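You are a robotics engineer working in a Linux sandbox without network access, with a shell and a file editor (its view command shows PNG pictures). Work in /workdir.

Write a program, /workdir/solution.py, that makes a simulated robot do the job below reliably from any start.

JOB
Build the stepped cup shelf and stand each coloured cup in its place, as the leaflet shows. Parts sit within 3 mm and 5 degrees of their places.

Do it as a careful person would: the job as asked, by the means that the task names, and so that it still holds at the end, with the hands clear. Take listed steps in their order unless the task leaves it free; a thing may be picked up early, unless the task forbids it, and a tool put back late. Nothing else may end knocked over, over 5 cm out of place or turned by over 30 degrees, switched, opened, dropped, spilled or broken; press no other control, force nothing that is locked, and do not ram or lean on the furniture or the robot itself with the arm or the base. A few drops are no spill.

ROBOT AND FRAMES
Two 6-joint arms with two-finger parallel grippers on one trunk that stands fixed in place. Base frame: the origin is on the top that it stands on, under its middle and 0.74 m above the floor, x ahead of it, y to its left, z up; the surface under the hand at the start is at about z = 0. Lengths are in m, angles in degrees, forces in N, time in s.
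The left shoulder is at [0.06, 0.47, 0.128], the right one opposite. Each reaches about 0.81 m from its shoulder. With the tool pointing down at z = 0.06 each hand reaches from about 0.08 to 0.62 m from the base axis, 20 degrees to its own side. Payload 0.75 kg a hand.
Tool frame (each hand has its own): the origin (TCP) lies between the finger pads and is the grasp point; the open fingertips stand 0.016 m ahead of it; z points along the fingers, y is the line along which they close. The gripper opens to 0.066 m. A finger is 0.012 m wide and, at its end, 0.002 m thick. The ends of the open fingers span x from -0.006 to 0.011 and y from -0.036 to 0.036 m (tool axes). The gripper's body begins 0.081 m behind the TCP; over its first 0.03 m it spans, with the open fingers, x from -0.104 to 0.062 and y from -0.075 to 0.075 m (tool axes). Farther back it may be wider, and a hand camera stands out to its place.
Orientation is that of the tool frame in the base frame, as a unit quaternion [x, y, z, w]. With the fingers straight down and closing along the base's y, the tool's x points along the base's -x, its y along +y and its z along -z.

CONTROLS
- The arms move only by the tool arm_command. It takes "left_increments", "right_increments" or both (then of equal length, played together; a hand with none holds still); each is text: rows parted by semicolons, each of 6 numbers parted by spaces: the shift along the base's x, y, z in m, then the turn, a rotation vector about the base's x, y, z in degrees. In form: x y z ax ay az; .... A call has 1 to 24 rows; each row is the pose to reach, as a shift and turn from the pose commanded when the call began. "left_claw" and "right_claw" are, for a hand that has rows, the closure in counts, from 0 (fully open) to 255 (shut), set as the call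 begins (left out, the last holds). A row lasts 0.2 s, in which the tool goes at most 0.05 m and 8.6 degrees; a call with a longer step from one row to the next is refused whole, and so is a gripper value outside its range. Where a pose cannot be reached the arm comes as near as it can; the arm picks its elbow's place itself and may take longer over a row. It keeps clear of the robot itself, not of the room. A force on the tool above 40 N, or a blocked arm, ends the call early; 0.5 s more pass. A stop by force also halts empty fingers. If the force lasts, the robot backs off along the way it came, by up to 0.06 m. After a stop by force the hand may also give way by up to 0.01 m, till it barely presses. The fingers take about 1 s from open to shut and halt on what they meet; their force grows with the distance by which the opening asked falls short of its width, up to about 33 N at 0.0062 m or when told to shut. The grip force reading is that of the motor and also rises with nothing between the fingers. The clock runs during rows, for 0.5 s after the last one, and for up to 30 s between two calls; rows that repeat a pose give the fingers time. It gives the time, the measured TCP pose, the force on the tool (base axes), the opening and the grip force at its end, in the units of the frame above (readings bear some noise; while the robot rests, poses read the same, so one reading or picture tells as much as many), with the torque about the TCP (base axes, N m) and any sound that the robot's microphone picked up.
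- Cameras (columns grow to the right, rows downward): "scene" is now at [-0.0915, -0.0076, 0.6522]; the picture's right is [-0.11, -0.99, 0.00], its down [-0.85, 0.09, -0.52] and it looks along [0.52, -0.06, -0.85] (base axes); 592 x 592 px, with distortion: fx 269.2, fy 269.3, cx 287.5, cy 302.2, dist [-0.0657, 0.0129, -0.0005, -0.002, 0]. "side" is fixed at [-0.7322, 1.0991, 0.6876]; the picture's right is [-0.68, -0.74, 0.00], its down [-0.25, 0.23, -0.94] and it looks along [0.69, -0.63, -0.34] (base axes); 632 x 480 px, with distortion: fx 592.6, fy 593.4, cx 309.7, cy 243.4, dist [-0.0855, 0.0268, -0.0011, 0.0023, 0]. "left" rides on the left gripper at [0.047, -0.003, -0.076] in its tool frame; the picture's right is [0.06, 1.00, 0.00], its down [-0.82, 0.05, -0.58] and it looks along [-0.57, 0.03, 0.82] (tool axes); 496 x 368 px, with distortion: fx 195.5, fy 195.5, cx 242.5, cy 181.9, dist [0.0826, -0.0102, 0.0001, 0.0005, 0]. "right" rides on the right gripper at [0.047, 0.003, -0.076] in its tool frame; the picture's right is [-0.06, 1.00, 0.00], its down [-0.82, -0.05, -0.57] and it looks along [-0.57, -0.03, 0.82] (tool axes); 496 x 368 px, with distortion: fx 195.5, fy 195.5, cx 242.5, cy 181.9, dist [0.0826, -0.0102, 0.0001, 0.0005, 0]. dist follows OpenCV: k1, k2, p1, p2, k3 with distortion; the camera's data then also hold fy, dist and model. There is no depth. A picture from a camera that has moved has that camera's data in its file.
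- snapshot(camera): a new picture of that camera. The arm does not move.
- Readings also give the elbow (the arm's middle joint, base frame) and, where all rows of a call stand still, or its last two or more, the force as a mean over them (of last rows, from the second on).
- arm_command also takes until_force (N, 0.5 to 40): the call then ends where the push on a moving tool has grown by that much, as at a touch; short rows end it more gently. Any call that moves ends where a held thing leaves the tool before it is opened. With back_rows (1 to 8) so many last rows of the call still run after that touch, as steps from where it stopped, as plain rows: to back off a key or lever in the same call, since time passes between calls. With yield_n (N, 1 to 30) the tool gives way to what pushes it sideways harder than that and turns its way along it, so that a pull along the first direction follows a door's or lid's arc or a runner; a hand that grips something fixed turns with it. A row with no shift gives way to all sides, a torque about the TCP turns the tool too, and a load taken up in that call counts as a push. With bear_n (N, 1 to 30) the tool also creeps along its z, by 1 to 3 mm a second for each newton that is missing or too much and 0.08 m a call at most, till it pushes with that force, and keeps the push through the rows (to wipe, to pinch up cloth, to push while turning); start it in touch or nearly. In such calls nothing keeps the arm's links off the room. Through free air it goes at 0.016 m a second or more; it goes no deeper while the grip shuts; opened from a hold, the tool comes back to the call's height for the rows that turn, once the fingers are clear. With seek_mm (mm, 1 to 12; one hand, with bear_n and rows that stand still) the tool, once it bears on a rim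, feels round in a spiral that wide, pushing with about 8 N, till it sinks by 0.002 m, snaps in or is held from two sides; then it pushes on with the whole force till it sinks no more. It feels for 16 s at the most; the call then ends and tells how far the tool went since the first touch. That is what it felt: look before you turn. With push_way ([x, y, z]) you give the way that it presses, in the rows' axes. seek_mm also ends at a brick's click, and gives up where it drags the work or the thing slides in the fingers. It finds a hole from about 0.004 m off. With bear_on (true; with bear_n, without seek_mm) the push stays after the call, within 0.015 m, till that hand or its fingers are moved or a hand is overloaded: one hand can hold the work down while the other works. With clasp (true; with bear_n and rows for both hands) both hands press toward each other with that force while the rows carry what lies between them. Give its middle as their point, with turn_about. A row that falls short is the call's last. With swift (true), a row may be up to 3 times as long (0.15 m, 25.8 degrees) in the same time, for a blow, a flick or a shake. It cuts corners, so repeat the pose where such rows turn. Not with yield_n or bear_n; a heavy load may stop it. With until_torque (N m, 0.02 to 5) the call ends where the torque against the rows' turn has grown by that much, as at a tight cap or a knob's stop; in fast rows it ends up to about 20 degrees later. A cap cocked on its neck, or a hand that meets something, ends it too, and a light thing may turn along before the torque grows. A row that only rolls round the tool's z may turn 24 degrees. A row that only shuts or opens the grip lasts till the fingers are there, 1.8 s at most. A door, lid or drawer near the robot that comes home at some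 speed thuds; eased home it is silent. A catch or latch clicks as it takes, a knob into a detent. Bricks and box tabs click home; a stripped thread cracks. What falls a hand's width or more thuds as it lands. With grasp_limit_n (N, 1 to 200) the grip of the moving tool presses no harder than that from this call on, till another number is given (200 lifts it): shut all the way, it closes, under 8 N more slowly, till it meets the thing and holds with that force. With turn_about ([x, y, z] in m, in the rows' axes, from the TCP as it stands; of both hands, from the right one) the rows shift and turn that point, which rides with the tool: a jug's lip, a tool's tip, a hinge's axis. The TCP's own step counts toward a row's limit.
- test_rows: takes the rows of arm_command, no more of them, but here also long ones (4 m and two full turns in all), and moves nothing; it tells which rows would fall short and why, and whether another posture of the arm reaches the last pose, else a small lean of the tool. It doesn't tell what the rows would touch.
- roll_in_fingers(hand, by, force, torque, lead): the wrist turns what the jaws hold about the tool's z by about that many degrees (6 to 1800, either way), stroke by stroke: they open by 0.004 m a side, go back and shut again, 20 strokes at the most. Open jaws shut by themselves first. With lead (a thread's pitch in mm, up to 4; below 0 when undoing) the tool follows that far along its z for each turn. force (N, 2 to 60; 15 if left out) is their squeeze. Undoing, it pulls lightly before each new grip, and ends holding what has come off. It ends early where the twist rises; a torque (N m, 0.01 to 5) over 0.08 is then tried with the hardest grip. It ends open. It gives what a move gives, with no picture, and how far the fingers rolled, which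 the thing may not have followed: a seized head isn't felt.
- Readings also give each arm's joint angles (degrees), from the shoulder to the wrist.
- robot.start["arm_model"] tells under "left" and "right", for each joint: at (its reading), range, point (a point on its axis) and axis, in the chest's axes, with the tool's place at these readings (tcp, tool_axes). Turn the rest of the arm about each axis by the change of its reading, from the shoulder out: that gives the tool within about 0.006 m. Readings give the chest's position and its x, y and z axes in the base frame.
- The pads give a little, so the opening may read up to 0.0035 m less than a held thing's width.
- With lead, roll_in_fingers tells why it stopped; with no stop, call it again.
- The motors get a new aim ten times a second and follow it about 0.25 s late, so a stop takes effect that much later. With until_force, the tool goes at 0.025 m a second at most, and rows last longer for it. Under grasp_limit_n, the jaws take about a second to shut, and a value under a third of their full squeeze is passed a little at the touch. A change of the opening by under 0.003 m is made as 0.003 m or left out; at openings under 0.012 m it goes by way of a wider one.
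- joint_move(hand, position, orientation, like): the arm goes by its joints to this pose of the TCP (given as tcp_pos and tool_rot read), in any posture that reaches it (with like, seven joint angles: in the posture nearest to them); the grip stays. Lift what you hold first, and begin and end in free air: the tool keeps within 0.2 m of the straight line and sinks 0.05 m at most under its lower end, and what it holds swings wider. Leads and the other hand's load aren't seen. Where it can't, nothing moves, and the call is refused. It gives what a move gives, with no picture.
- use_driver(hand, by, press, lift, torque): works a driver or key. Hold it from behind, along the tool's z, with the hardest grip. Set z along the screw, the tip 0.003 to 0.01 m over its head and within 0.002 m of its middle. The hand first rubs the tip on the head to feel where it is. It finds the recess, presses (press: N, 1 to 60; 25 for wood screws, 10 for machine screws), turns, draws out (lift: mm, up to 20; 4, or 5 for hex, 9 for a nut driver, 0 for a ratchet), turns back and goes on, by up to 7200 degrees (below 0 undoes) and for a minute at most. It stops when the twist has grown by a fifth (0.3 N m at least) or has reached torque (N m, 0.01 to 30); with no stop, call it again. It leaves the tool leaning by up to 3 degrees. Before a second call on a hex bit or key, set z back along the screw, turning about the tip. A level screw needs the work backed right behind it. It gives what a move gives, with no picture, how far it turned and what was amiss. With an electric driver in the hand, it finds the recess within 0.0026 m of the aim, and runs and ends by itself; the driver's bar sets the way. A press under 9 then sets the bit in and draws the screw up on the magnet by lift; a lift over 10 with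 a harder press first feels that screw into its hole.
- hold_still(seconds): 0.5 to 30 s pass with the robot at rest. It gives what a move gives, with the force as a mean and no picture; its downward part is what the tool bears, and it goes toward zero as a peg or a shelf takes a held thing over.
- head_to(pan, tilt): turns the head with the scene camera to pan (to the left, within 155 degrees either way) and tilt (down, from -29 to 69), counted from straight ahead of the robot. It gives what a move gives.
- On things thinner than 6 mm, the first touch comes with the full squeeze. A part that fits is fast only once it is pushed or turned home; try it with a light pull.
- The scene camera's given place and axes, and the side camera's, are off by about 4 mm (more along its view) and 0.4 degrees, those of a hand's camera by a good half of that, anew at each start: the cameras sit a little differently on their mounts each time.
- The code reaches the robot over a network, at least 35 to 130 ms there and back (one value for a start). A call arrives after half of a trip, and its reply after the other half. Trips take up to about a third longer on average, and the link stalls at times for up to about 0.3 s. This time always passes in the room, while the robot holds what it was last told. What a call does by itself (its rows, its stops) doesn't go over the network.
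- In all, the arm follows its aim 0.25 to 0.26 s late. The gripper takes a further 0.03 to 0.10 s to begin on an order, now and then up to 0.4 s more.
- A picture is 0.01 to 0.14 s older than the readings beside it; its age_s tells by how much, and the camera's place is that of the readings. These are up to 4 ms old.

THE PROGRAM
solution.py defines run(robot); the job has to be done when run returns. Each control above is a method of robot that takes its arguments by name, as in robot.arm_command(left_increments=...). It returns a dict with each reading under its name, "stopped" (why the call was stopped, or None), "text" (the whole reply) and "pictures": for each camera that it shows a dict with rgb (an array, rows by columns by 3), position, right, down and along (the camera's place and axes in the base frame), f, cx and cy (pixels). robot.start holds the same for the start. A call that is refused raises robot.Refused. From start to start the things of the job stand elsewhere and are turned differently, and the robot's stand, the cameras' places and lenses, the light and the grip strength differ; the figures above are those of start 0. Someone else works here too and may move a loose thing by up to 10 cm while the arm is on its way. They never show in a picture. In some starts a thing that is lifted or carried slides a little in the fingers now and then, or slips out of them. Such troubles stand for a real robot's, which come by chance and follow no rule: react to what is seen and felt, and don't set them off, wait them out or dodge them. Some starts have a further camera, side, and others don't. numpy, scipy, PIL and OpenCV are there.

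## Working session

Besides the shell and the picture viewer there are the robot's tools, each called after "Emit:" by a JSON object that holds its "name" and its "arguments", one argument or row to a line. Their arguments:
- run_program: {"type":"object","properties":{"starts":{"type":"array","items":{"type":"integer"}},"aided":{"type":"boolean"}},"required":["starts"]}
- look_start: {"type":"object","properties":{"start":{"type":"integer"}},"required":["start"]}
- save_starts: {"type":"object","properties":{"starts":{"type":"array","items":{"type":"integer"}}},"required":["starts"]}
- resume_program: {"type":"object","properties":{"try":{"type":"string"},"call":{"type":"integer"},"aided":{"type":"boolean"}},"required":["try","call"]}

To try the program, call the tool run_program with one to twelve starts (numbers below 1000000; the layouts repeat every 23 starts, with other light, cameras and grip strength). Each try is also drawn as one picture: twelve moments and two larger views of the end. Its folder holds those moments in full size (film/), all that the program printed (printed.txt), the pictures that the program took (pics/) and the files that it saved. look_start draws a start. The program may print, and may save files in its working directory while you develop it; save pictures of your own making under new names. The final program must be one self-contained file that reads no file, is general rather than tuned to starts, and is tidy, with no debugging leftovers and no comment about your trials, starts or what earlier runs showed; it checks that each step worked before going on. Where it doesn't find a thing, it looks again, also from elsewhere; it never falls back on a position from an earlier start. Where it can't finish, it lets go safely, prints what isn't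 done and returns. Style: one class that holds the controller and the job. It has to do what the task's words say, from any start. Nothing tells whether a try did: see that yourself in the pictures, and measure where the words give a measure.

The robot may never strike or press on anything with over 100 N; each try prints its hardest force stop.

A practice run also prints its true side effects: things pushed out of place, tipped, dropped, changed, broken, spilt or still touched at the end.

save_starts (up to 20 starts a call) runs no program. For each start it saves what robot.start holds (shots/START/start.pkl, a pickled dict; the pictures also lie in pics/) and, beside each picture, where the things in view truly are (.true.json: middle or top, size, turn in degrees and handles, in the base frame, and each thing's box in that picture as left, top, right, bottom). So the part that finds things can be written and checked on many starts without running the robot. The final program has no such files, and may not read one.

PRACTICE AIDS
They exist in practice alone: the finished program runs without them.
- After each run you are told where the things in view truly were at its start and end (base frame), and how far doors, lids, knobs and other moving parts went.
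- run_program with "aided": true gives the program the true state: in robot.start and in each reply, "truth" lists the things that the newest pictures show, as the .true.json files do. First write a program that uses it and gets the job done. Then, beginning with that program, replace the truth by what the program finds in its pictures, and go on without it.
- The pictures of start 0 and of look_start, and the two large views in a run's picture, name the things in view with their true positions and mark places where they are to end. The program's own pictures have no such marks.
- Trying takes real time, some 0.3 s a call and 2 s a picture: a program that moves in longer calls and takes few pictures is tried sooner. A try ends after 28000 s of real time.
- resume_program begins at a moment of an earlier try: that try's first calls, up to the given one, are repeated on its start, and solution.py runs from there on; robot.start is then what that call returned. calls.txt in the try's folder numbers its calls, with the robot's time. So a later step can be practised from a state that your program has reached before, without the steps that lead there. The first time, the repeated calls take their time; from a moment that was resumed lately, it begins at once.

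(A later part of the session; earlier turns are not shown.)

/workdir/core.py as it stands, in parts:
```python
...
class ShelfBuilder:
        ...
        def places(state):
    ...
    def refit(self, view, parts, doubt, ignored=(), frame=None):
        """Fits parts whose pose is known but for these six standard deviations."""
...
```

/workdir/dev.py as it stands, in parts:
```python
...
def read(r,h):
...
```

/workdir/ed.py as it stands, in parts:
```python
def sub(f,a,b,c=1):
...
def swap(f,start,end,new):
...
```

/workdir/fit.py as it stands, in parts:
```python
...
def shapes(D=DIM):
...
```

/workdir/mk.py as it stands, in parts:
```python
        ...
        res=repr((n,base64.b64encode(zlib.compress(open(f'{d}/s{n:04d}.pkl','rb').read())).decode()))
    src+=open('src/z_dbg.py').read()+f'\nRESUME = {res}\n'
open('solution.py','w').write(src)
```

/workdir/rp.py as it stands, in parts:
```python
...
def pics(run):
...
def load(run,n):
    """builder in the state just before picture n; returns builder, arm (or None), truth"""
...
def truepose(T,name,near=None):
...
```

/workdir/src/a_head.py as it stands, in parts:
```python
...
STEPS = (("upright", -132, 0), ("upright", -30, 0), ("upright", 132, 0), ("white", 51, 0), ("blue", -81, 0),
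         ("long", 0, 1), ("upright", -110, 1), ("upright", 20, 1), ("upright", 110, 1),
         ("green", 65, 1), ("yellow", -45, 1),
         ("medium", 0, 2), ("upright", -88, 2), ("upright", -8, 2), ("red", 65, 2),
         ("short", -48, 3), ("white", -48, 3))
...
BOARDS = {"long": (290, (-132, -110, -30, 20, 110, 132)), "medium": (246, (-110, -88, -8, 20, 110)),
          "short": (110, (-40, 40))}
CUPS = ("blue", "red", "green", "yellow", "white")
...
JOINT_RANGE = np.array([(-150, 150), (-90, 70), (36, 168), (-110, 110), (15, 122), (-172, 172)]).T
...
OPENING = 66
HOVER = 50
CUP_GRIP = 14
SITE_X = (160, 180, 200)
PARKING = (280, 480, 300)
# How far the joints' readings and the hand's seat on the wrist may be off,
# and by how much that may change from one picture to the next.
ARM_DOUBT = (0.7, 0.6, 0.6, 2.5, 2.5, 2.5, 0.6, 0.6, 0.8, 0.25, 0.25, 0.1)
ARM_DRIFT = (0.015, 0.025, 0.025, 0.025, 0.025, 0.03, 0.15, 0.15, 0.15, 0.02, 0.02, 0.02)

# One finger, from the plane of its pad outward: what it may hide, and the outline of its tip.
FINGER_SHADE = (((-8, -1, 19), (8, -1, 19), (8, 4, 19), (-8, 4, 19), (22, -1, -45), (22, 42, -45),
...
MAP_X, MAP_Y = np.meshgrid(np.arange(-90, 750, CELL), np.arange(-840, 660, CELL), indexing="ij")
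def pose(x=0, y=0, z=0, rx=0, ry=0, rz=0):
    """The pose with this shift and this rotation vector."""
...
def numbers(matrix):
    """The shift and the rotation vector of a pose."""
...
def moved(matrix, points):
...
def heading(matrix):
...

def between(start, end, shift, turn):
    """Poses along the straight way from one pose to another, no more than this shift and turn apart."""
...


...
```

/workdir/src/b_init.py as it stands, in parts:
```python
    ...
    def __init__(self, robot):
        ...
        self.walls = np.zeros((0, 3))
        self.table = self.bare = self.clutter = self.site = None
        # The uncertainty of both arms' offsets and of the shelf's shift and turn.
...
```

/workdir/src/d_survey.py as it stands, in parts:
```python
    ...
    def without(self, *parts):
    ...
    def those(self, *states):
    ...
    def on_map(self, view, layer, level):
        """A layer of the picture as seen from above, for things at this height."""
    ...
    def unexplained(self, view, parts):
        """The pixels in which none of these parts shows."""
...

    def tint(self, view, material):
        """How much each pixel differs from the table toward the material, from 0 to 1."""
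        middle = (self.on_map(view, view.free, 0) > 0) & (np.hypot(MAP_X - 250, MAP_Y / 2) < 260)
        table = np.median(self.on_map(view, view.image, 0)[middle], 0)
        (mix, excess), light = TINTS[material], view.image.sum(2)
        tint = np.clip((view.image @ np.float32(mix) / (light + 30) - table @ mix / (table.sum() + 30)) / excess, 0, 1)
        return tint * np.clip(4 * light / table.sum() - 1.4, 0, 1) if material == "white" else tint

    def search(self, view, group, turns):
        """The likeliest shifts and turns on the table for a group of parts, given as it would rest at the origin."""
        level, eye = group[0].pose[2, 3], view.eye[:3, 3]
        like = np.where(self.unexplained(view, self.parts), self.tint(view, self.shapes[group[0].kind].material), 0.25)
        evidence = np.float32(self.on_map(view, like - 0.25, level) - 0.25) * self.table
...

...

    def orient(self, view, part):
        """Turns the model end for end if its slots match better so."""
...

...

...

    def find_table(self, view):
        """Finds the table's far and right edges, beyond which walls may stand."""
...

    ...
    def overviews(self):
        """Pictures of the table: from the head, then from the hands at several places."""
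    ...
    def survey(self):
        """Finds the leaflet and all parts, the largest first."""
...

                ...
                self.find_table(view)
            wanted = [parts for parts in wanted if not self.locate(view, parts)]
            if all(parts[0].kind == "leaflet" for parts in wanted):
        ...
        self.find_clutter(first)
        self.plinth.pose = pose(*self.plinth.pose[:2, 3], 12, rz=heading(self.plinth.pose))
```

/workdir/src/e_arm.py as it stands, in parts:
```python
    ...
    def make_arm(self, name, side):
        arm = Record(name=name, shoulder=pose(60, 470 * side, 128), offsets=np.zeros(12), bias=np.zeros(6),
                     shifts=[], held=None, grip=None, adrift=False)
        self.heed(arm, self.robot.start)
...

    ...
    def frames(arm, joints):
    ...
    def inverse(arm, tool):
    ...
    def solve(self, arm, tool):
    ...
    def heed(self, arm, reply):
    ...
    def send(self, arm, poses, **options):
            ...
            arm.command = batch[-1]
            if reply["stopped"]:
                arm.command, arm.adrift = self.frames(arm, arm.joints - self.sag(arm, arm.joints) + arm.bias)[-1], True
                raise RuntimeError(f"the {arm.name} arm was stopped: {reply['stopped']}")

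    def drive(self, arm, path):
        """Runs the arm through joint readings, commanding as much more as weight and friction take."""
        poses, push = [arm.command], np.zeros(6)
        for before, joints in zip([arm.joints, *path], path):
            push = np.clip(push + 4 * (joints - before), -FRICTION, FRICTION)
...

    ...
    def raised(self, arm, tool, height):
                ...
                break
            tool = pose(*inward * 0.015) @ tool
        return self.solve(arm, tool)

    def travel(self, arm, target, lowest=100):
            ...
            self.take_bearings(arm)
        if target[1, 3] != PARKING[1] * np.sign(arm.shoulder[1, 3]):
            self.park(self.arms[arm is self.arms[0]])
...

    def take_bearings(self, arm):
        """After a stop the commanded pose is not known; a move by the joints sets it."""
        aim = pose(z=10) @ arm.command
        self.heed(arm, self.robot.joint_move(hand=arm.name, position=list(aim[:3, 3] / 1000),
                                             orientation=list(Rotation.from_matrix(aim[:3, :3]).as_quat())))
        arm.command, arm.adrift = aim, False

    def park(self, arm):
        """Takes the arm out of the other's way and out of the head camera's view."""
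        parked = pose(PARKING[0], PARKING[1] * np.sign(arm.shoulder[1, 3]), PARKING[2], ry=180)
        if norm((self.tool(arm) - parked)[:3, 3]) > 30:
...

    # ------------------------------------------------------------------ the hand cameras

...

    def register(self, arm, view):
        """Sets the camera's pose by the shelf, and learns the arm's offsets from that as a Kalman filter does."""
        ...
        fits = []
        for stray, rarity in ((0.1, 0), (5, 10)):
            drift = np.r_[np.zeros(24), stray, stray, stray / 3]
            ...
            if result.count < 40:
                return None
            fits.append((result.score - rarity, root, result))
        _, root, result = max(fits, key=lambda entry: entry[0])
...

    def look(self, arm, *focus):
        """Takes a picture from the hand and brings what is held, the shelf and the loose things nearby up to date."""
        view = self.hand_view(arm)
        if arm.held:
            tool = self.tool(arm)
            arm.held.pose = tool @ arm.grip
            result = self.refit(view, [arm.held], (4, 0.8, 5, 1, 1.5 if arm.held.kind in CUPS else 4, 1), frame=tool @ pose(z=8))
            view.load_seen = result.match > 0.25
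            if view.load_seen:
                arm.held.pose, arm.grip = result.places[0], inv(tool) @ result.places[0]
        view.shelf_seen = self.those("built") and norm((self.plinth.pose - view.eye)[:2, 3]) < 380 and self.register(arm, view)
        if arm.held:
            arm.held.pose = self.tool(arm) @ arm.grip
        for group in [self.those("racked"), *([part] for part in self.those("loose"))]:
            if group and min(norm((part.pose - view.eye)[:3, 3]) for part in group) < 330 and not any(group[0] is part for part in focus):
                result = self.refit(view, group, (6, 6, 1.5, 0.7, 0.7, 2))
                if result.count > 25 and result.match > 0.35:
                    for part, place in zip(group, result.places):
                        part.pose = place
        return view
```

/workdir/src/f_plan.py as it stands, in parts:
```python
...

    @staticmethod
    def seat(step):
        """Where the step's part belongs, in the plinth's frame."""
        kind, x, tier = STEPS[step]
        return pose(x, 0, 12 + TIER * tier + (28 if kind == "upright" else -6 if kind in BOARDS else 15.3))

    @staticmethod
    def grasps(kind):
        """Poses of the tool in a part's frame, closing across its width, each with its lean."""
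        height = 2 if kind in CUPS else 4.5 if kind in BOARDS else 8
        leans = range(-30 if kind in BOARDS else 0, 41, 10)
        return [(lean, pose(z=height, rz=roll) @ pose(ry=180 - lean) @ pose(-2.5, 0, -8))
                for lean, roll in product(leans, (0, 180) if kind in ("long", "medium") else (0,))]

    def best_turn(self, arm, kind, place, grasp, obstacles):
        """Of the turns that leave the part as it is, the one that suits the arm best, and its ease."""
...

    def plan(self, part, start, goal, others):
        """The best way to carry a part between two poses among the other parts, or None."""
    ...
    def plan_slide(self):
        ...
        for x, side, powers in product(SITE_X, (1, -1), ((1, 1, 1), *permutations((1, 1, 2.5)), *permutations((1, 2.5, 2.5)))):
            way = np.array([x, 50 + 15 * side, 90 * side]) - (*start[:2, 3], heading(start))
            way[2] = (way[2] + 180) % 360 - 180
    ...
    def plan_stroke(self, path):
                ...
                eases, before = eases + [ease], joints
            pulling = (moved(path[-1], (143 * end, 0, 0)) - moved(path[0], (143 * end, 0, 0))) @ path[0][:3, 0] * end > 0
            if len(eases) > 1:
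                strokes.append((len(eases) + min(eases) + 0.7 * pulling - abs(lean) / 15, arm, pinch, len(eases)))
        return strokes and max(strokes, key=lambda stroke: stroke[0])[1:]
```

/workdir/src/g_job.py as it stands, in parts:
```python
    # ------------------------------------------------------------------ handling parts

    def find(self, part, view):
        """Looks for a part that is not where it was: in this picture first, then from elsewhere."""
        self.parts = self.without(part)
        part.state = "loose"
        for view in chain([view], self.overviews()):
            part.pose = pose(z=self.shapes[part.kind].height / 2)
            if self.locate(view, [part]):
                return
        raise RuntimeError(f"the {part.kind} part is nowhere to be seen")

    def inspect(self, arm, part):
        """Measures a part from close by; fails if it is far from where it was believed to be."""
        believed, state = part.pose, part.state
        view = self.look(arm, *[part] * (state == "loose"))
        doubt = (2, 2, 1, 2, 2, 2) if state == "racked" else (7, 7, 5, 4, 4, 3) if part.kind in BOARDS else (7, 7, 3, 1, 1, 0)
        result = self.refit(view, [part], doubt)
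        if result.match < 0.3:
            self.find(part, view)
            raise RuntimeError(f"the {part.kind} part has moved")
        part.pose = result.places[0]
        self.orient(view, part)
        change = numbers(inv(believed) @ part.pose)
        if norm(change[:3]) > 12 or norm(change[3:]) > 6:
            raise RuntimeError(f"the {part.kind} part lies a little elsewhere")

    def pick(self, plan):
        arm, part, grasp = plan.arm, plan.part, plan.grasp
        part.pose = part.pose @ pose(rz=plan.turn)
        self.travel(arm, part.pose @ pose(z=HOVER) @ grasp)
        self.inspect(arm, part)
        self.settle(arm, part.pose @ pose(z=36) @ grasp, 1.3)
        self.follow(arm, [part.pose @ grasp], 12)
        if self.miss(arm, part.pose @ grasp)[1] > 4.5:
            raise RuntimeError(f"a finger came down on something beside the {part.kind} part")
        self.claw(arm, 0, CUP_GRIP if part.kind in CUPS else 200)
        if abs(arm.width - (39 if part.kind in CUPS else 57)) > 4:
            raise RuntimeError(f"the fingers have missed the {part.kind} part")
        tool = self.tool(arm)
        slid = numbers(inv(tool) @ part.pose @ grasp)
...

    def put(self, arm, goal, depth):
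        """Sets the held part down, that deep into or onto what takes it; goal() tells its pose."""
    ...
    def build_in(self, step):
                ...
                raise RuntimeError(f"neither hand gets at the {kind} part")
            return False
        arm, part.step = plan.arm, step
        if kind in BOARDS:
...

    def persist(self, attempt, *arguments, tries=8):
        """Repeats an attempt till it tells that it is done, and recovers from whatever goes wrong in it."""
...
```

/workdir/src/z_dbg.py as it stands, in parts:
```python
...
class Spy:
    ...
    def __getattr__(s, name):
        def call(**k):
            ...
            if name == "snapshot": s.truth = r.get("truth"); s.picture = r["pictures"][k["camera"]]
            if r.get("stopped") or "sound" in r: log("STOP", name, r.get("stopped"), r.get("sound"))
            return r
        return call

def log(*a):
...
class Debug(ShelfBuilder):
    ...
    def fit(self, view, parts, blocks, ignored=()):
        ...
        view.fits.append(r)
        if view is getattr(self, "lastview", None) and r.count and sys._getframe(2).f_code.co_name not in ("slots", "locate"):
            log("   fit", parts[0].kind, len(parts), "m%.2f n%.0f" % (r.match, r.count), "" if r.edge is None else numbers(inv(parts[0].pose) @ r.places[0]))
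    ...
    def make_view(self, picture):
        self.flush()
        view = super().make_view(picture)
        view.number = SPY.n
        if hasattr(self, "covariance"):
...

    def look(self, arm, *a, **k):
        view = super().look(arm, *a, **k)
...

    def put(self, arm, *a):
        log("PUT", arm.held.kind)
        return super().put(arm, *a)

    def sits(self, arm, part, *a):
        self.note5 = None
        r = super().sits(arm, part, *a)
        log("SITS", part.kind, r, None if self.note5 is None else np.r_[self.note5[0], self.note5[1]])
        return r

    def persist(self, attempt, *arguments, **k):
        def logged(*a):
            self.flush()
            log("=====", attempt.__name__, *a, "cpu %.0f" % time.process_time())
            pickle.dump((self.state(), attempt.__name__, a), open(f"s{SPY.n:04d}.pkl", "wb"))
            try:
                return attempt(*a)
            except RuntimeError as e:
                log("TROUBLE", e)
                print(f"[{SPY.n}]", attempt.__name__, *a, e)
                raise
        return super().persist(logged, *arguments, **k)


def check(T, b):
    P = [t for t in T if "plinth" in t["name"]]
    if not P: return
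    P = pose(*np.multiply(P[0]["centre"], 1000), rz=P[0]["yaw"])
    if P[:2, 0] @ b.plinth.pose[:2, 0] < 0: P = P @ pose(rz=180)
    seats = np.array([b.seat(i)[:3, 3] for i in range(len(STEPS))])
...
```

```bash
cd /workdir && cp -r src src_014 && python3 - <<'E'
from ed import *
# ---- head
sub('a_head.py','''SITE_X = (160, 180, 200)
''','''SITE_X, SITE_Y = (160, 180, 200), 40
''')
sub('a_head.py','''PARKING = (280, 480, 300)
''','''PARKING = (280, 480, 300)
# Height, lean and roll of the hand for a look at the whole shelf.
VIEWPOINTS = ((220, 35, 0), (160, 15, 50), (130, 25, -40))
# Shifts and turns with which a part is offered to its joint, one after another.
OFFERS = ((0, 0, 0), (0, 0, 0), (0, -2, 0), (0, 2, 0), (2, 0, 0), (-2, 0, 0), (0, 0, 0.7), (0, 0, -0.7),
          (2, 2, 0), (-2, -2, 0), (2, -2, 0), (-2, 2, 0), (0, 3.8, 0), (0, -3.8, 0))
''')
sub('b_init.py','''        self.table = self.bare''','''        self.shelf_lost = False
        self.table = self.bare''')
# ---- survey
swap('d_survey.py','    def tint(','        (mix, excess)','''    def tint(self, view, material):
        """How much each pixel differs from the table toward the material, from 0 to 1."""
        shown = self.on_map(view, view.free, 0) > 0
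        middle = shown & (np.hypot(MAP_X - 250, MAP_Y / 2) < 260)
        table = np.median(self.on_map(view, view.image, 0)[middle if middle.sum() > 5000 else shown], 0)
''')
sub('d_survey.py','def search(self, view, group, turns):','def search(self, view, group, turns, known):')
sub('d_survey.py','self.unexplained(view, self.parts), self.tint','self.unexplained(view, known), self.tint')
swap('d_survey.py','    def orient(','    def find_table(','''    def measure(self, view, part, doubt, ignored=()):
        """Fits a part; one whose slots tell its ends apart is tried both ways round."""
        def slots(result):
            edge = result.edge
            return edge.votes[edge.dark].sum() - 0.3 * edge.weight[edge.dark].sum() if edge else 0

        turns = (0, 180) if part.kind in ("plinth", "long", "medium") else (0,)
        results = [self.refit(view, [Record(kind=part.kind, pose=part.pose @ pose(rz=turn))], doubt, [part, *ignored])
                   for turn in turns]
        self.note2 = [(round(float(r.score), 1), round(float(slots(r)), 1), round(float(r.match), 2)) for r in results]
        return max(results, key=lambda result: result.score + 2 * slots(result))

    def locate(self, view, group, rests):
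        """Looks anywhere on the table for a group of parts that would rest at the origin in these poses."""
        def models(place):
            return [Record(kind=part.kind, pose=place @ rest) for part, rest in zip(group, rests)]

        kind = group[0].kind
        turns = range(-30, 31, 4) if kind == "leaflet" else range(0, 180 if len(group) in (1, 8) else 360, 4)
        turns = (0,) if kind in CUPS else turns
        doubt = (5, 5, 6, 4, 4, 3) if kind in BOARDS else (15, 15, 6, 0.4, 2, 6) if kind == "leaflet" else (5, 5, 3, 0.4, 0.4, 3)
        found = []
        for score, place in self.search(view, models(pose()), turns, self.without(*group)):
            result = (self.refit(view, models(place), doubt, group) if group[1:]
                      else self.measure(view, models(place)[0], doubt, group))
            found.append((score + result.match, score, result))
        self.note = [(round(float(s), 2), round(float(r.match), 2)) for _, s, r in sorted(found, key=lambda f: -f[0])]
        _, score, result = max(found, key=lambda entry: entry[0], default=(0, 0, None))
        if score < 0.2 or result.match < 0.15:
            return False
        for part, place in zip(group, result.places):
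            part.pose = place
        self.parts = self.without(*group) + group
        return True

''')
sub('d_survey.py','if not self.locate(view, parts)]','if not self.locate(view, parts, [part.pose for part in parts])]')
sub('d_survey.py','''        self.plinth.pose = pose(*self.plinth.pose[:2, 3], 12, rz=heading(self.plinth.pose))
''','''        self.plinth.pose = upright_at(self.plinth.pose, 12)
''')
sub('a_head.py','''def between(''','''def upright_at(matrix, z):
    """The pose without its tilt, at this height."""
    return pose(*matrix[:2, 3], z, rz=heading(matrix))


def between(''')
# ---- arm
sub('e_arm.py','held=None, grip=None, adrift=False','held=None, grip=None, spot=None, adrift=False')
sub('e_arm.py','''            if reply["stopped"]:''','''            if reply["stopped"] or norm((self.frames(arm, arm.joints)[-1] - arm.command)[:3, 3]) > 30:''')
sub('e_arm.py','''f"the {arm.name} arm was stopped: {reply['stopped']}"''','''f"the {arm.name} arm did not get there: {reply['stopped']}"''')
sub('e_arm.py','''        poses, push = [arm.command], np.zeros(6)
''','''        poses, push, path = [arm.command], np.zeros(6), np.clip(path, *JOINT_RANGE)
''')
sub('e_arm.py','''            tool = pose(*inward * 0.015) @ tool
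        return self.solve(arm, tool)''','''            tool = pose(*inward * 0.015) @ tool
        return np.clip(self.solve(arm, tool), *JOINT_RANGE)''')
swap('e_arm.py','    def take_bearings','    def park','''    def take_bearings(self, arm):
        """After a stop the commanded pose is not known; a small move by the joints sets it."""
        joints = np.clip(self.inverse(arm, pose(z=10) @ arm.command), *JOINT_RANGE)
        aim = self.frames(arm, joints)[-1]
        self.heed(arm, self.robot.joint_move(hand=arm.name, position=(aim[:3, 3] / 1000).tolist(),
                                             orientation=Rotation.from_matrix(aim[:3, :3]).as_quat().tolist(),
                                             like=np.insert(joints, 2, 0).tolist()))
        arm.command, arm.adrift = aim, False

''')
sub('e_arm.py','def register(self, arm, view):','def register(self, arm, view, strays):')
sub('e_arm.py','for stray, rarity in ((0.1, 0), (5, 10)):','for stray in strays:')
sub('e_arm.py','''                return None
            fits.append((result.score - rarity, root, result))''','''                return False
            fits.append((result.score - 2 * stray, root, result))''')
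swap('e_arm.py','    def look(',None,'''    def look(self, arm, *focus):
        """Takes a picture from the hand and brings what is held, the shelf and the loose things nearby up to date.

        The parts in focus are left to the caller, but for the plinth: that has to be seen.
        """
        view = self.hand_view(arm)
        if arm.held:
            tool, doubt = self.tool(arm), np.array((4, 0.8, 5, 1, 1.5 if arm.held.kind in CUPS else 4, 1))
            arm.held.pose = tool @ arm.grip
            result = max((self.refit(view, [arm.held], doubt * scale, frame=tool @ pose(z=8)) for scale in (1, (2, 1, 2.5, 2, 3, 2))),
                         key=lambda result: result.match + 0.03 * (result.count and norm(result.state) < 1))
            if result.match > 0.25:
                arm.held.pose, arm.grip = result.places[0], inv(tool) @ result.places[0]
        wanted = any(part is self.plinth for part in focus)
        near = self.site is not None and not self.shelf_lost and norm((self.plinth.pose - view.eye)[:2, 3]) < 380
        view.shelf_seen = (wanted or near) and self.register(arm, view, (0.1, 5) if wanted else (0.1,))
        if wanted and not view.shelf_seen:
            self.shelf_lost = True
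            raise RuntimeError("the shelf is not where it was")
        if arm.held:
            arm.held.pose = self.tool(arm) @ arm.grip
        for group in [self.those("racked"), *([part] for part in self.those("loose"))]:
            if group and min(norm((part.pose - view.eye)[:3, 3]) for part in group) < 330 and not any(group[0] is part for part in focus):
                result = self.refit(view, group, (6, 6, 1.5, 0.7, 0.7, 2))
                if result.count > 25 and result.match > 0.35:
                    for part, place in zip(group, result.places):
                        part.pose = place
        return view

''')
sub('e_arm.py','''            result = max((self.refit(view, [arm.held], doubt * scale, frame=tool @ pose(z=8)) for scale in (1, (2, 1, 2.5, 2, 3, 2))),
                         key=lambda result: result.match + 0.03 * (result.count and norm(result.state) < 1))
''','''            snug, slid = (self.refit(view, [arm.held], doubt * scale, frame=tool @ pose(z=8)) for scale in (1, 2.5))
            result = slid if slid.match > snug.match + 0.08 else snug
''')
# ---- plan
swap('f_plan.py','    def best_turn(','    def plan(','''    def best_turn(self, arm, kind, place, grasp, obstacles, near=None):
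        """Of the turns that leave the part as it is, the one that suits the arm best, and its ease.

        Among turns that suit about as well, the one nearest to these joint angles is taken.
        """
        turns = range(0, 360, 15) if kind in CUPS else (0,) if kind in ("long", "medium") else (0, 180)
        points, options, best = self.hand_points(OPENING), [], (-np.inf, -np.inf, 0)
        for turn in turns:
            joints = self.solve(arm, place @ pose(rz=turn) @ grasp)
            options.append((self.slack(joints) / 15, 0 if near is None else norm(joints - near) / 1500, turn))
        for slack, detour, turn in sorted(options, reverse=True):
            if min(slack, 1) - detour > best[0]:
                ease = self.ease(arm, place @ pose(rz=turn) @ grasp, points, obstacles)
                best = max(best, (ease - detour, ease, turn), key=lambda entry: entry[0])
        return best[1:]

''')
sub('f_plan.py','x, 50 + 15 * side, 90 * side','x, SITE_Y + 10 * side, 90 * side')
sub('f_plan.py','''            pulling = (moved(path[-1], (143 * end, 0, 0)) - moved(path[0], (143 * end, 0, 0))) @ path[0][:3, 0] * end > 0
''','''            pull, aside, _ = moved(inv(path[0]) @ path[-1], (143 * end, 0, 0)) - (143 * end, 0, 0)
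            merit = 0.7 * (pull * end > 0) + min(abs(aside) / 20, 3) - abs(lean) / 15
''')
sub('f_plan.py','len(eases) + min(eases) + 0.7 * pulling - abs(lean) / 15','len(eases) + min(eases) + merit')
open('src/g_job.py','w').write('''    # ------------------------------------------------------------------ handling parts

    def find(self, group, rests, views):
        """Looks for parts that are not where they were: in these pictures first, then from elsewhere."""
        if not any(self.locate(view, group, rests) for view in chain(views, self.overviews())):
            raise RuntimeError(f"the {group[0].kind} part is nowhere to be seen")

    def find_part(self, part, view):
        part.state = "loose"
        self.find([part], [pose(z=6, ry=90) if part.kind == "upright" else pose(z=self.shapes[part.kind].height / 2)], [view])

    def inspect(self, arm, part):
        """Measures a part from close by, and tells whether it lies as was believed."""
        view = self.look(arm, *[part] * (part.state == "loose"))
        doubt = (2, 2, 1, 2, 2, 2) if part.state == "racked" else (8, 8, 5, 4, 4, 3) if part.kind in BOARDS else (8, 8, 3, 1, 1, 0)
        result = self.measure(view, part, doubt)
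        if result.match < 0.25:
            self.find_part(part, view)
            raise RuntimeError(f"the {part.kind} part has moved")
        change, part.pose = numbers(inv(part.pose) @ result.places[0]), result.places[0]
        return norm(change[:3]) < 10 and norm(change[3:]) < 5

    def pick(self, plan):
        arm, part, grasp = plan.arm, plan.part, plan.grasp
        part.pose = part.pose @ pose(rz=plan.turn)
        self.travel(arm, part.pose @ pose(z=HOVER) @ grasp)
        while not self.inspect(arm, part):
            hover = part.pose @ pose(z=HOVER) @ grasp
            change = numbers(inv(self.tool(arm)) @ hover)
            if norm(change[3:]) > 20 or self.ease(arm, part.pose @ grasp, self.hand_points(OPENING), self.obstacles(self.without(part))) < 0.1:
                raise RuntimeError(f"the {part.kind} part lies otherwise than planned")
            self.follow(arm, [hover])
        self.settle(arm, part.pose @ pose(z=36) @ grasp, 1.3)
        self.follow(arm, [part.pose @ grasp], 12)
        if self.miss(arm, part.pose @ grasp)[1] > 4.5:
            raise RuntimeError(f"a finger came down on something beside the {part.kind} part")
        self.claw(arm, 0, CUP_GRIP if part.kind in CUPS else 200)
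        if abs(arm.width - (39 if part.kind in CUPS else 57)) > 4:
            raise RuntimeError(f"the fingers have missed the {part.kind} part")
        tool = self.tool(arm)
        slid = numbers(inv(tool) @ part.pose @ grasp)
        arm.held, arm.grip, part.state = part, pose(slid[0], 0, slid[2], ry=slid[4]) @ inv(grasp), "held"
        part.origin = tool @ arm.grip
        self.follow(arm, [pose(z=HOVER) @ tool], 12)

    def release(self, arm):
        """Opens the hand and lifts it clear."""
        if arm.held:
            arm.held.state, arm.held = "loose", None
        self.claw(arm, OPENING)
        self.follow(arm, [pose(z=HOVER) @ self.tool(arm)], 12)

    def put(self, arm):
        """Sets the held part down on the spot that the arm is bound for or, if there is none, in its seat."""
        part, spot, obstacles = arm.held, arm.spot, self.obstacles(self.without(arm.held))

        def goal():
            return self.plinth.pose @ self.seat(part.step) if spot is None else spot

        def tool(lift, x=0, y=0, spin=0):
            return pose(z=lift) @ goal() @ pose(x, y, rz=spin + turn) @ inv(arm.grip)

        _, turn = self.best_turn(arm, part.kind, goal(), inv(arm.grip), obstacles, arm.joints)
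        joined = part.kind == "upright" and abs(goal()[2, 2]) > 0.9 or part.kind in BOARDS and spot is None
        # A board hides what lies under it, so the hand looks from beside the shelf.
        aside = max((75, -75) if joined and part.kind in BOARDS else (0,),
                    key=lambda y: self.ease(arm, tool(35, 0, y), self.hand_points(OPENING), obstacles, (0,)))
        self.travel(arm, tool(35, 0, aside))
        for offer in OFFERS if joined else OFFERS[:1] * 3:
            self.look(arm, *[self.plinth] * (spot is None))
            if arm.width < 30:
                raise RuntimeError(f"the {part.kind} part has slipped out")
            if aside:
                self.follow(arm, [tool(28, *offer)])
            self.settle(arm, tool(16.5 if joined else 4.5, *offer), 0.8)
            self.follow(arm, [tool(-2.5 if joined else -1, *offer)], 4)
            if self.miss(arm, tool(0))[1] < 4:
                break
            self.follow(arm, [tool(30, *offer), tool(35, 0, aside)])
        else:
            if spot is not part.origin:
                self.clutter |= np.hypot(MAP_X - goal()[0, 3], MAP_Y - goal()[1, 3]) < 10
                arm.spot = part.origin
                raise RuntimeError(f"the {part.kind} part does not go home")
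            self.follow(arm, [tool(0)], 4)
        if spot is None and not joined and self.miss(arm, tool(0))[0] > 0.8:
            self.settle(arm, tool(-0.5), 0.8)
        self.release(arm)
        if spot is None:
            self.check_seat(arm, part)

    def check_seat(self, arm, part):
        """Counts a part as built in if it is seen to sit in its seat."""
        for shift in ((0, 0, 0), (0, 40, 25), (0, -80, 0)):
            if any(shift):
                self.follow(arm, [pose(*self.plinth.pose[:3, :3] @ shift) @ self.tool(arm)])
            view = self.look(arm, part)
            result = self.refit(view, [part], (2, 2, 2, 1, 1, 0) if part.kind in CUPS else (2, 2, 3, 2, 2, 2))
            if result.match > 0.25:
                break
        else:
            return self.find_part(part, view)
        part.pose, seat = result.places[0], self.plinth.pose @ self.seat(part.step)
        error = inv(seat) @ part.pose
        self.note5 = error[:3, 3], np.degrees(error[:2, 2]), heading(error)
        if norm(error[:2, 3]) < (1.9 if part.kind in CUPS else 2.5) and abs(error[2, 3]) < 3 and norm(error[:2, 2]) < 0.06:
            part.pose, part.state = seat, "built"

    def carry(self, plan, spot=None):
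        plan.arm.spot = spot
        self.pick(plan)
        self.put(plan.arm)

    def put_aside(self, part, reserved):
        """Moves a part to a better spot on the table, and tells whether there was one."""
        found = self.plan_aside(part, reserved)
        if found:
            self.carry(*found)
        return bool(found)

    def build_in(self, step):
        """Tells whether the step is done; if it is not, carries its part to the seat."""
        if any(part.step == step for part in self.those("built")):
            return True
        kind, seat = STEPS[step][0], self.plinth.pose @ self.seat(step)
        choice = [part for part in self.those("loose", "racked") if part.kind == kind and part.step in (step, None)]
        choice.sort(key=lambda part: (part.state != "loose", norm((part.pose - self.plinth.pose)[:2, 3])))
        plan = next(filter(None, (self.plan(part, part.pose, seat, self.without(part)) for part in choice)), None)
        if not plan:
            choice[0].step = step
            if not self.put_aside(choice[0], [self.site]):
                raise RuntimeError(f"neither hand gets at the {kind} part")
            return False
        plan.part.step = step
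        if kind in BOARDS:
            # With the hand still empty, a look from where the board is to go tells how the arm errs there.
            _, turn = self.best_turn(plan.arm, kind, seat, plan.grasp, self.obstacles(self.parts))
            self.travel(plan.arm, seat @ pose(z=35, rz=turn) @ plan.grasp)
            self.look(plan.arm, self.plinth)
        self.carry(plan)
        return False

    # ------------------------------------------------------------------ the plinth

    def hover_over_shelf(self, arm, height, lean, roll):
        toward = (self.plinth.pose - arm.shoulder)[:2, 3]
        top = max(part.pose[2, 3] for part in self.those("built")) - 12
        tool = (pose(*self.plinth.pose[:2, 3], height + 0.7 * top, rz=np.degrees(np.arctan2(toward[1], toward[0])))
                @ pose(-20, ry=180 - lean) @ pose(rz=roll))
        self.travel(arm, self.frames(arm, self.raised(arm, tool, 0) + arm.offsets[:6])[-1], 205)

    def calibrate(self, arm):
        """Looks at the plinth from several sides, which tells how far the arm's readings are off."""
        for viewpoint in VIEWPOINTS:
            self.hover_over_shelf(arm, *viewpoint)
            view = self.look(arm, self.plinth)
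        if self.measure(view, self.plinth, (1, 1, 1, 0.3, 0.3, 0.3)).places[0][:2, 0] @ self.plinth.pose[:2, 0] < 0:
            self.plinth.pose = self.plinth.pose @ pose(rz=180)
        return True

    def find_shelf(self):
        """Finds the shelf anew after it has shifted."""
        arm = min(self.arms, key=lambda arm: (bool(arm.held), norm((self.tool(arm) - self.plinth.pose)[:2, 3])))
        shelf, before = [self.plinth, *(part for part in self.those("built") if part is not self.plinth)], self.plinth.pose
        rests = [pose(z=12) @ inv(before) @ part.pose for part in shelf]
        self.hover_over_shelf(arm, *VIEWPOINTS[0])
        self.find(shelf, rests, [self.hand_view(arm)])
        base = upright_at(self.plinth.pose, 0) @ pose(rz=180 * (self.plinth.pose[:2, 0] @ before[:2, 0] < 0))
        for part, rest in zip(shelf, rests):
            part.pose = base @ rest
        self.covariance[24:, 24:] += np.diag((6, 6, 1.5)) ** 2
        self.hover_over_shelf(arm, *VIEWPOINTS[0])
        self.look(arm, self.plinth)
        self.shelf_lost = False

    def slide_plinth(self):
        """Tells whether both arms reach the plinth; if not, clears a part out of its way or pulls at one end."""
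        (x, y), side = self.plinth.pose[:2, 3], self.plinth.pose[1, 0]
        if SITE_X[0] - 20 < x < SITE_X[-1] + 25 and abs(y - SITE_Y - 10 * side) < 28 and abs(side) > 0.975:
            self.site = self.plinth.pose
            return True
        for path, in_the_way in self.plan_slide():
            self.site = path[-1]
            if in_the_way and self.put_aside(in_the_way[0], path):
                return False
            stroke = not in_the_way and self.plan_stroke(path)
            if stroke:
                self.drag(path, *stroke)
                return False
        raise RuntimeError("the plinth cannot be moved within reach of both hands")

    def drag(self, path, arm, pinch, count):
        """Pinches the plinth between its end and the end slot, and draws it along the path."""
        self.travel(arm, pose(z=35) @ self.plinth.pose @ pinch)
        self.look(arm, self.plinth)
        self.claw(arm, 19.5)
        self.settle(arm, pose(z=13) @ self.plinth.pose @ pinch, 0.9)
        self.follow(arm, [self.plinth.pose @ pinch], 6)
        if self.miss(arm, self.plinth.pose @ pinch)[1] > 3.5:
            raise RuntimeError("the finger has missed the plinth's slot")
        self.claw(arm, 0)
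        self.shelf_lost = True
        self.follow(arm, [place @ pinch for place in path[1:count]], 10)
        self.follow(arm, [self.tool(arm)])
        self.plinth.pose = upright_at(self.tool(arm) @ inv(pinch), 12)
        self.claw(arm, 17)
        self.recover()

    def make_room(self):
        """Moves a part that the grown shelf would keep the hands from; tells whether there is none."""
        for part in self.those("loose"):
            plan = self.plan_later(part, part.pose)
            if not plan or plan.ease < 0.3 and norm((part.pose - self.site)[:2, 3]) < 250:
                if self.put_aside(part, [self.site]):
                    return False
        return True

    # ------------------------------------------------------------------ the job

    def recover(self):
        """Gets the hands clear, finds what has been lost, and puts down what is still held."""
        for arm in self.arms:
            part = arm.held
            if part and arm.width < 30:
                fallen = norm((part.pose - part.origin)[:2, 3]) > 25
                self.release(arm)
                part.pose = part.origin
                if fallen:
                    self.find_part(part, self.hand_view(arm))
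            elif not self.parked(arm):
                if not part and arm.width > 30:
                    self.claw(arm, OPENING)
                self.follow(arm, [pose(z=40) @ self.tool(arm)], 8)
                if not part:
                    self.claw(arm, OPENING)
        if self.shelf_lost:
            self.find_shelf()
        for arm in self.arms:
            if arm.held:
                self.put(arm)

    def persist(self, attempt, *arguments, tries=12):
        """Repeats an attempt till it tells that it is done, and recovers from whatever goes wrong in it."""
        trouble = None
        for _ in range(tries):
            try:
                if trouble:
                    self.recover()
                trouble = None
                if attempt(*arguments):
                    return
            except (RuntimeError, self.robot.Refused) as error:
                trouble = error
        raise RuntimeError(trouble or "it takes too many tries")

    def assign(self):
        """Gives each cup and board its step; of the white cups the one nearer the shelf goes first."""
        for part in sorted(self.those("loose"), key=lambda part: norm(part.pose[:2, 3] - (SITE_X[1], SITE_Y))):
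            taken = [other.step for other in self.parts]
            part.step = next(step for step, (kind, _, _) in enumerate(STEPS) if kind == part.kind and step not in taken)

    def build(self):
        if self.table is None:
            self.survey()
            self.assign()
            for arm in self.arms[::-1]:
                self.persist(self.calibrate, arm)
        if len(self.those("built")) == 1:
            self.persist(self.slide_plinth, tries=24)
            self.persist(self.make_room)
        for step in range(len(STEPS)):
            self.persist(self.build_in, step)
        for arm in self.arms:
            self.park(arm)
''')
swap('e_arm.py','    def park(','    # ------------------------------------------------------------------ the hand cameras','''    @staticmethod
    def parking(arm):
        return pose(PARKING[0], PARKING[1] * np.sign(arm.shoulder[1, 3]), PARKING[2], ry=180)

    def parked(self, arm):
        return norm((self.tool(arm) - self.parking(arm))[:3, 3]) < 30

    def park(self, arm):
        """Takes the arm out of the other's way and out of the head camera's view."""
        if not self.parked(arm):
            self.travel(arm, self.parking(arm), 100 if self.table is not None else 300)

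''')
sub('e_arm.py','if target[1, 3] != PARKING[1] * np.sign(arm.shoulder[1, 3]):','if not np.allclose(target, self.parking(arm)):')
# ---- debug
swap('z_dbg.py','    def put(self','    def persist','''    def put(self, arm, *a):
        log("PUT", arm.held.kind, "" if arm.spot is None else arm.spot[:3, 3])
        return super().put(arm, *a)

    def check_seat(self, arm, part, *a):
        self.note5 = None
        super().check_seat(arm, part, *a)
        log("SITS", part.kind, part.state == "built", None if self.note5 is None else np.r_[self.note5[0], self.note5[1]])

    def measure(self, view, part, *a):
        r = super().measure(view, part, *a)
        if len(self.note2) > 1 and sys._getframe(1).f_code.co_name != "locate": log("   measure", part.kind, self.note2)
        return r

    def locate(self, view, group, *a):
        r = super().locate(view, group, *a)
        log("  locate", group[0].kind, r, self.note, group[0].pose[:3, 3])
        return r

    def recover(self):
        log("RECOVER")
        try:
            super().recover()
        except RuntimeError as e:
            log("TROUBLE in recover", e)
            print(f"[{SPY.n}] recover", str(e)[:70])
            raise

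''')
sub('z_dbg.py','''            self.flush()
            log("=====",''','''            self.flush()
            if attempt.__name__ == "build_in" and any(part.step == a[0] for part in self.those("built")): return True
            log("=====",''')
sub('z_dbg.py','attempt.__name__, *a, "cpu','attempt.__name__, *[getattr(x, "name", x) for x in a], "cpu')
sub('z_dbg.py','print(f"[{SPY.n}]", attempt.__name__, *a, e)','print(f"[{SPY.n}]", attempt.__name__[:5], *[getattr(x, "name", x) for x in a], str(e).replace("the ", "").replace("arm did not get there: stopped in", "")[:70])')
sub('z_dbg.py','''not in ("slots", "locate"):''','''not in ("slots", "locate") and sys._getframe(3).f_code.co_name != "locate" and sys._getframe(4).f_code.co_name != "locate":''')
sub('z_dbg.py','''log("STOP", name, r.get("stopped"), r.get("sound"))''','''log("STOP", name, r.get("stopped"), r.get("sound"))
            elif name == "arm_command" and any(w in r["text"] for w in ("short", "commanded", "reach", "sound", "thud")): log("TEXT", r["text"][:400].replace("\\n", " | "))''')
E
python3 mk.py && export OMP_NUM_THREADS=1 OPENBLAS_NUM_THREADS=1 && cat t11.py | head -30; cat > /tmp/t.py <<'E'
import sys; sys.path.insert(0,'/workdir')
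from rp import *
for run,n,kind in(('014_start7',301,'long'),('014_start7',280,'long'),('014_start3',211,'long'),('014_start5',177,'long'),('014_start4',287,'long')):
    if n not in pics(run): print(run,pics(run)); continue
    B,arm,T=load(run,n); v=B.hand_view(arm); p=[p for p in B.parts if p.kind==kind][0]
    r=B.measure(v,p,(8,8,5,4,4,3)); print(B.note2,r.places[0][:3,3].round(1),round(heading(r.places[0])),truepose(T,kind)[:3,3],heading(truepose(T,kind)))
E
python3 /tmp/t.py
```

```text
from dev import *
import types
B=ShelfBuilder.__new__(ShelfBuilder); B.shapes=B.make_shapes()
I=[]
loc=B.locate
def locate(v,g):
    global out
    ok=loc(v,g); d=min((g[0].pose[:3,3]-np.array(t['centre'])*1000 for t in T),key=norm)
    out+=f' |{g[0].kind[:2]} '+' '.join('%.0f/%.0f'%(100*a,100*b) for a,b in B.note[:2])+(' e%.0f'%norm(d) if norm(d)<40 else '')+(' o%.0f,%.0f'%B.note2 if g[0].kind in('plinth','long','medium') else '')+('' if ok else ' MISSED'); return ok
B.locate=locate; B.robot=Record(head_to=lambda **k:0)
for s in map(int,sys.argv[1:]):
    t0=time.time(); T=truth(s); out=f'{s}'
    v=B.make_view(survey(s)[1][0]['pictures']['scene']); B.overviews=lambda:[v]; B.robot.start=survey(s)[0]; B.arms=[B.make_arm('left',1),B.make_arm('right',-1)]
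    for a in B.arms: a.joints=B.inverse(a,pose(280,a.shoulder[1,3]*48/47,300,ry=180))
    B.mask_arms(v)
    B.parts=[Record(kind=k,pose=p,state='fixed',step=None) for k,p in (('post',pose()),('foot',pose(60,470)),('foot',pose(60,-470)))]; B.plinth=Record(kind='plinth',state='built',pose=pose(z=12),step=None)
    try: B.survey()
    except RuntimeError as e: print(e); B.find_clutter(v)
    print(out,'%.0fs'%(time.time()-t0))
    pickle.dump({k:getattr(B,k) for k in ('parts','plinth','walls','table','clutter','bare')},open(f'v/w{s}.pkl','wb'))
    im=B.on_map(v,v.image,0).astype(np.uint8); im[~B.bare]//=2; im[B.clutter]=(255,0,255); cv2.imwrite(f'v/w{s}.png',im[::-1,::-1,::-1])
    cv2.imwrite(f'v/d{s}.png',draw(v,[B.refit(v,[p],(.1,)*6) for p in B.parts if p.kind in BOARDS or p.kind=='leaflet'],3)[300:1200,800:])
[(122.9, 26.7, 0.54), (143.4, 42.8, 0.61)] [ 139.2 -245.2    4.3] -30 [ 137. -244.    6.] -29.999999999999996
[(143.5, 48.9, 0.54), (124.3, 27.8, 0.57)] [ 140.8 -241.4    5.6] -30 [ 139. -242.    6.] -29.000000000000004
014_start3 [6, 9, 11, 14, 19, 21, 24, 29, 37, 50, 57, 63, 76, 80, 88, 94, 97, 103, 112, 115, 122, 131, 135, 145, 153, 155, 164, 173, 176, 184, 191, 196, 199, 204, 207, 215, 223, 233, 240, 248]
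[(151.8, 53.6, 0.59), (95.0, 0.5, 0.23)] [ 318.7 -378.6   17.2] -4 [ 320. -375.   18.] -3.0000000000000004
[(147.2, 44.9, 0.63), (119.0, 24.9, 0.58)] [ 437.5 -563.5    6.9] 9 [ 435. -564.    6.] 9.0
```

```bash
cd /workdir && export OMP_NUM_THREADS=1 OPENBLAS_NUM_THREADS=1 && python3 - <<'E'
s=open('t11.py').read()
s=s.replace("def locate(v,g):","def locate(v,g,r):").replace("ok=loc(v,g)","ok=loc(v,g,r)").replace("+(' o%.0f,%.0f'%B.note2 if g[0].kind in('plinth','long','medium') else '')","")
open('t11.py','w').write(s)
E
(python3 t11.py $(seq 0 11) > /tmp/a1 & python3 t11.py $(seq 12 22) > /tmp/a2; wait); cat /tmp/a1 /tmp/a2 | grep -c . ; cat /tmp/a1 /tmp/a2 | grep -i "miss\|cannot\|Error" | cut -c1-200; cat /tmp/a1 /tmp/a2 | grep -o " e[0-9]*" | sort | uniq -c | sort -k2.2n | tr '\n' ' ' | sed 's/  */ /g'
```

```text
23
 1 e17 1 e20 1 e21 3 e13 3 e16 4 e14 5 e15 8 e11 10 e1 13 e10 13 e9 14 e12 15 e3 16 e7 16 e8 17 e4 18 e2 24 e6 25 e5 
```

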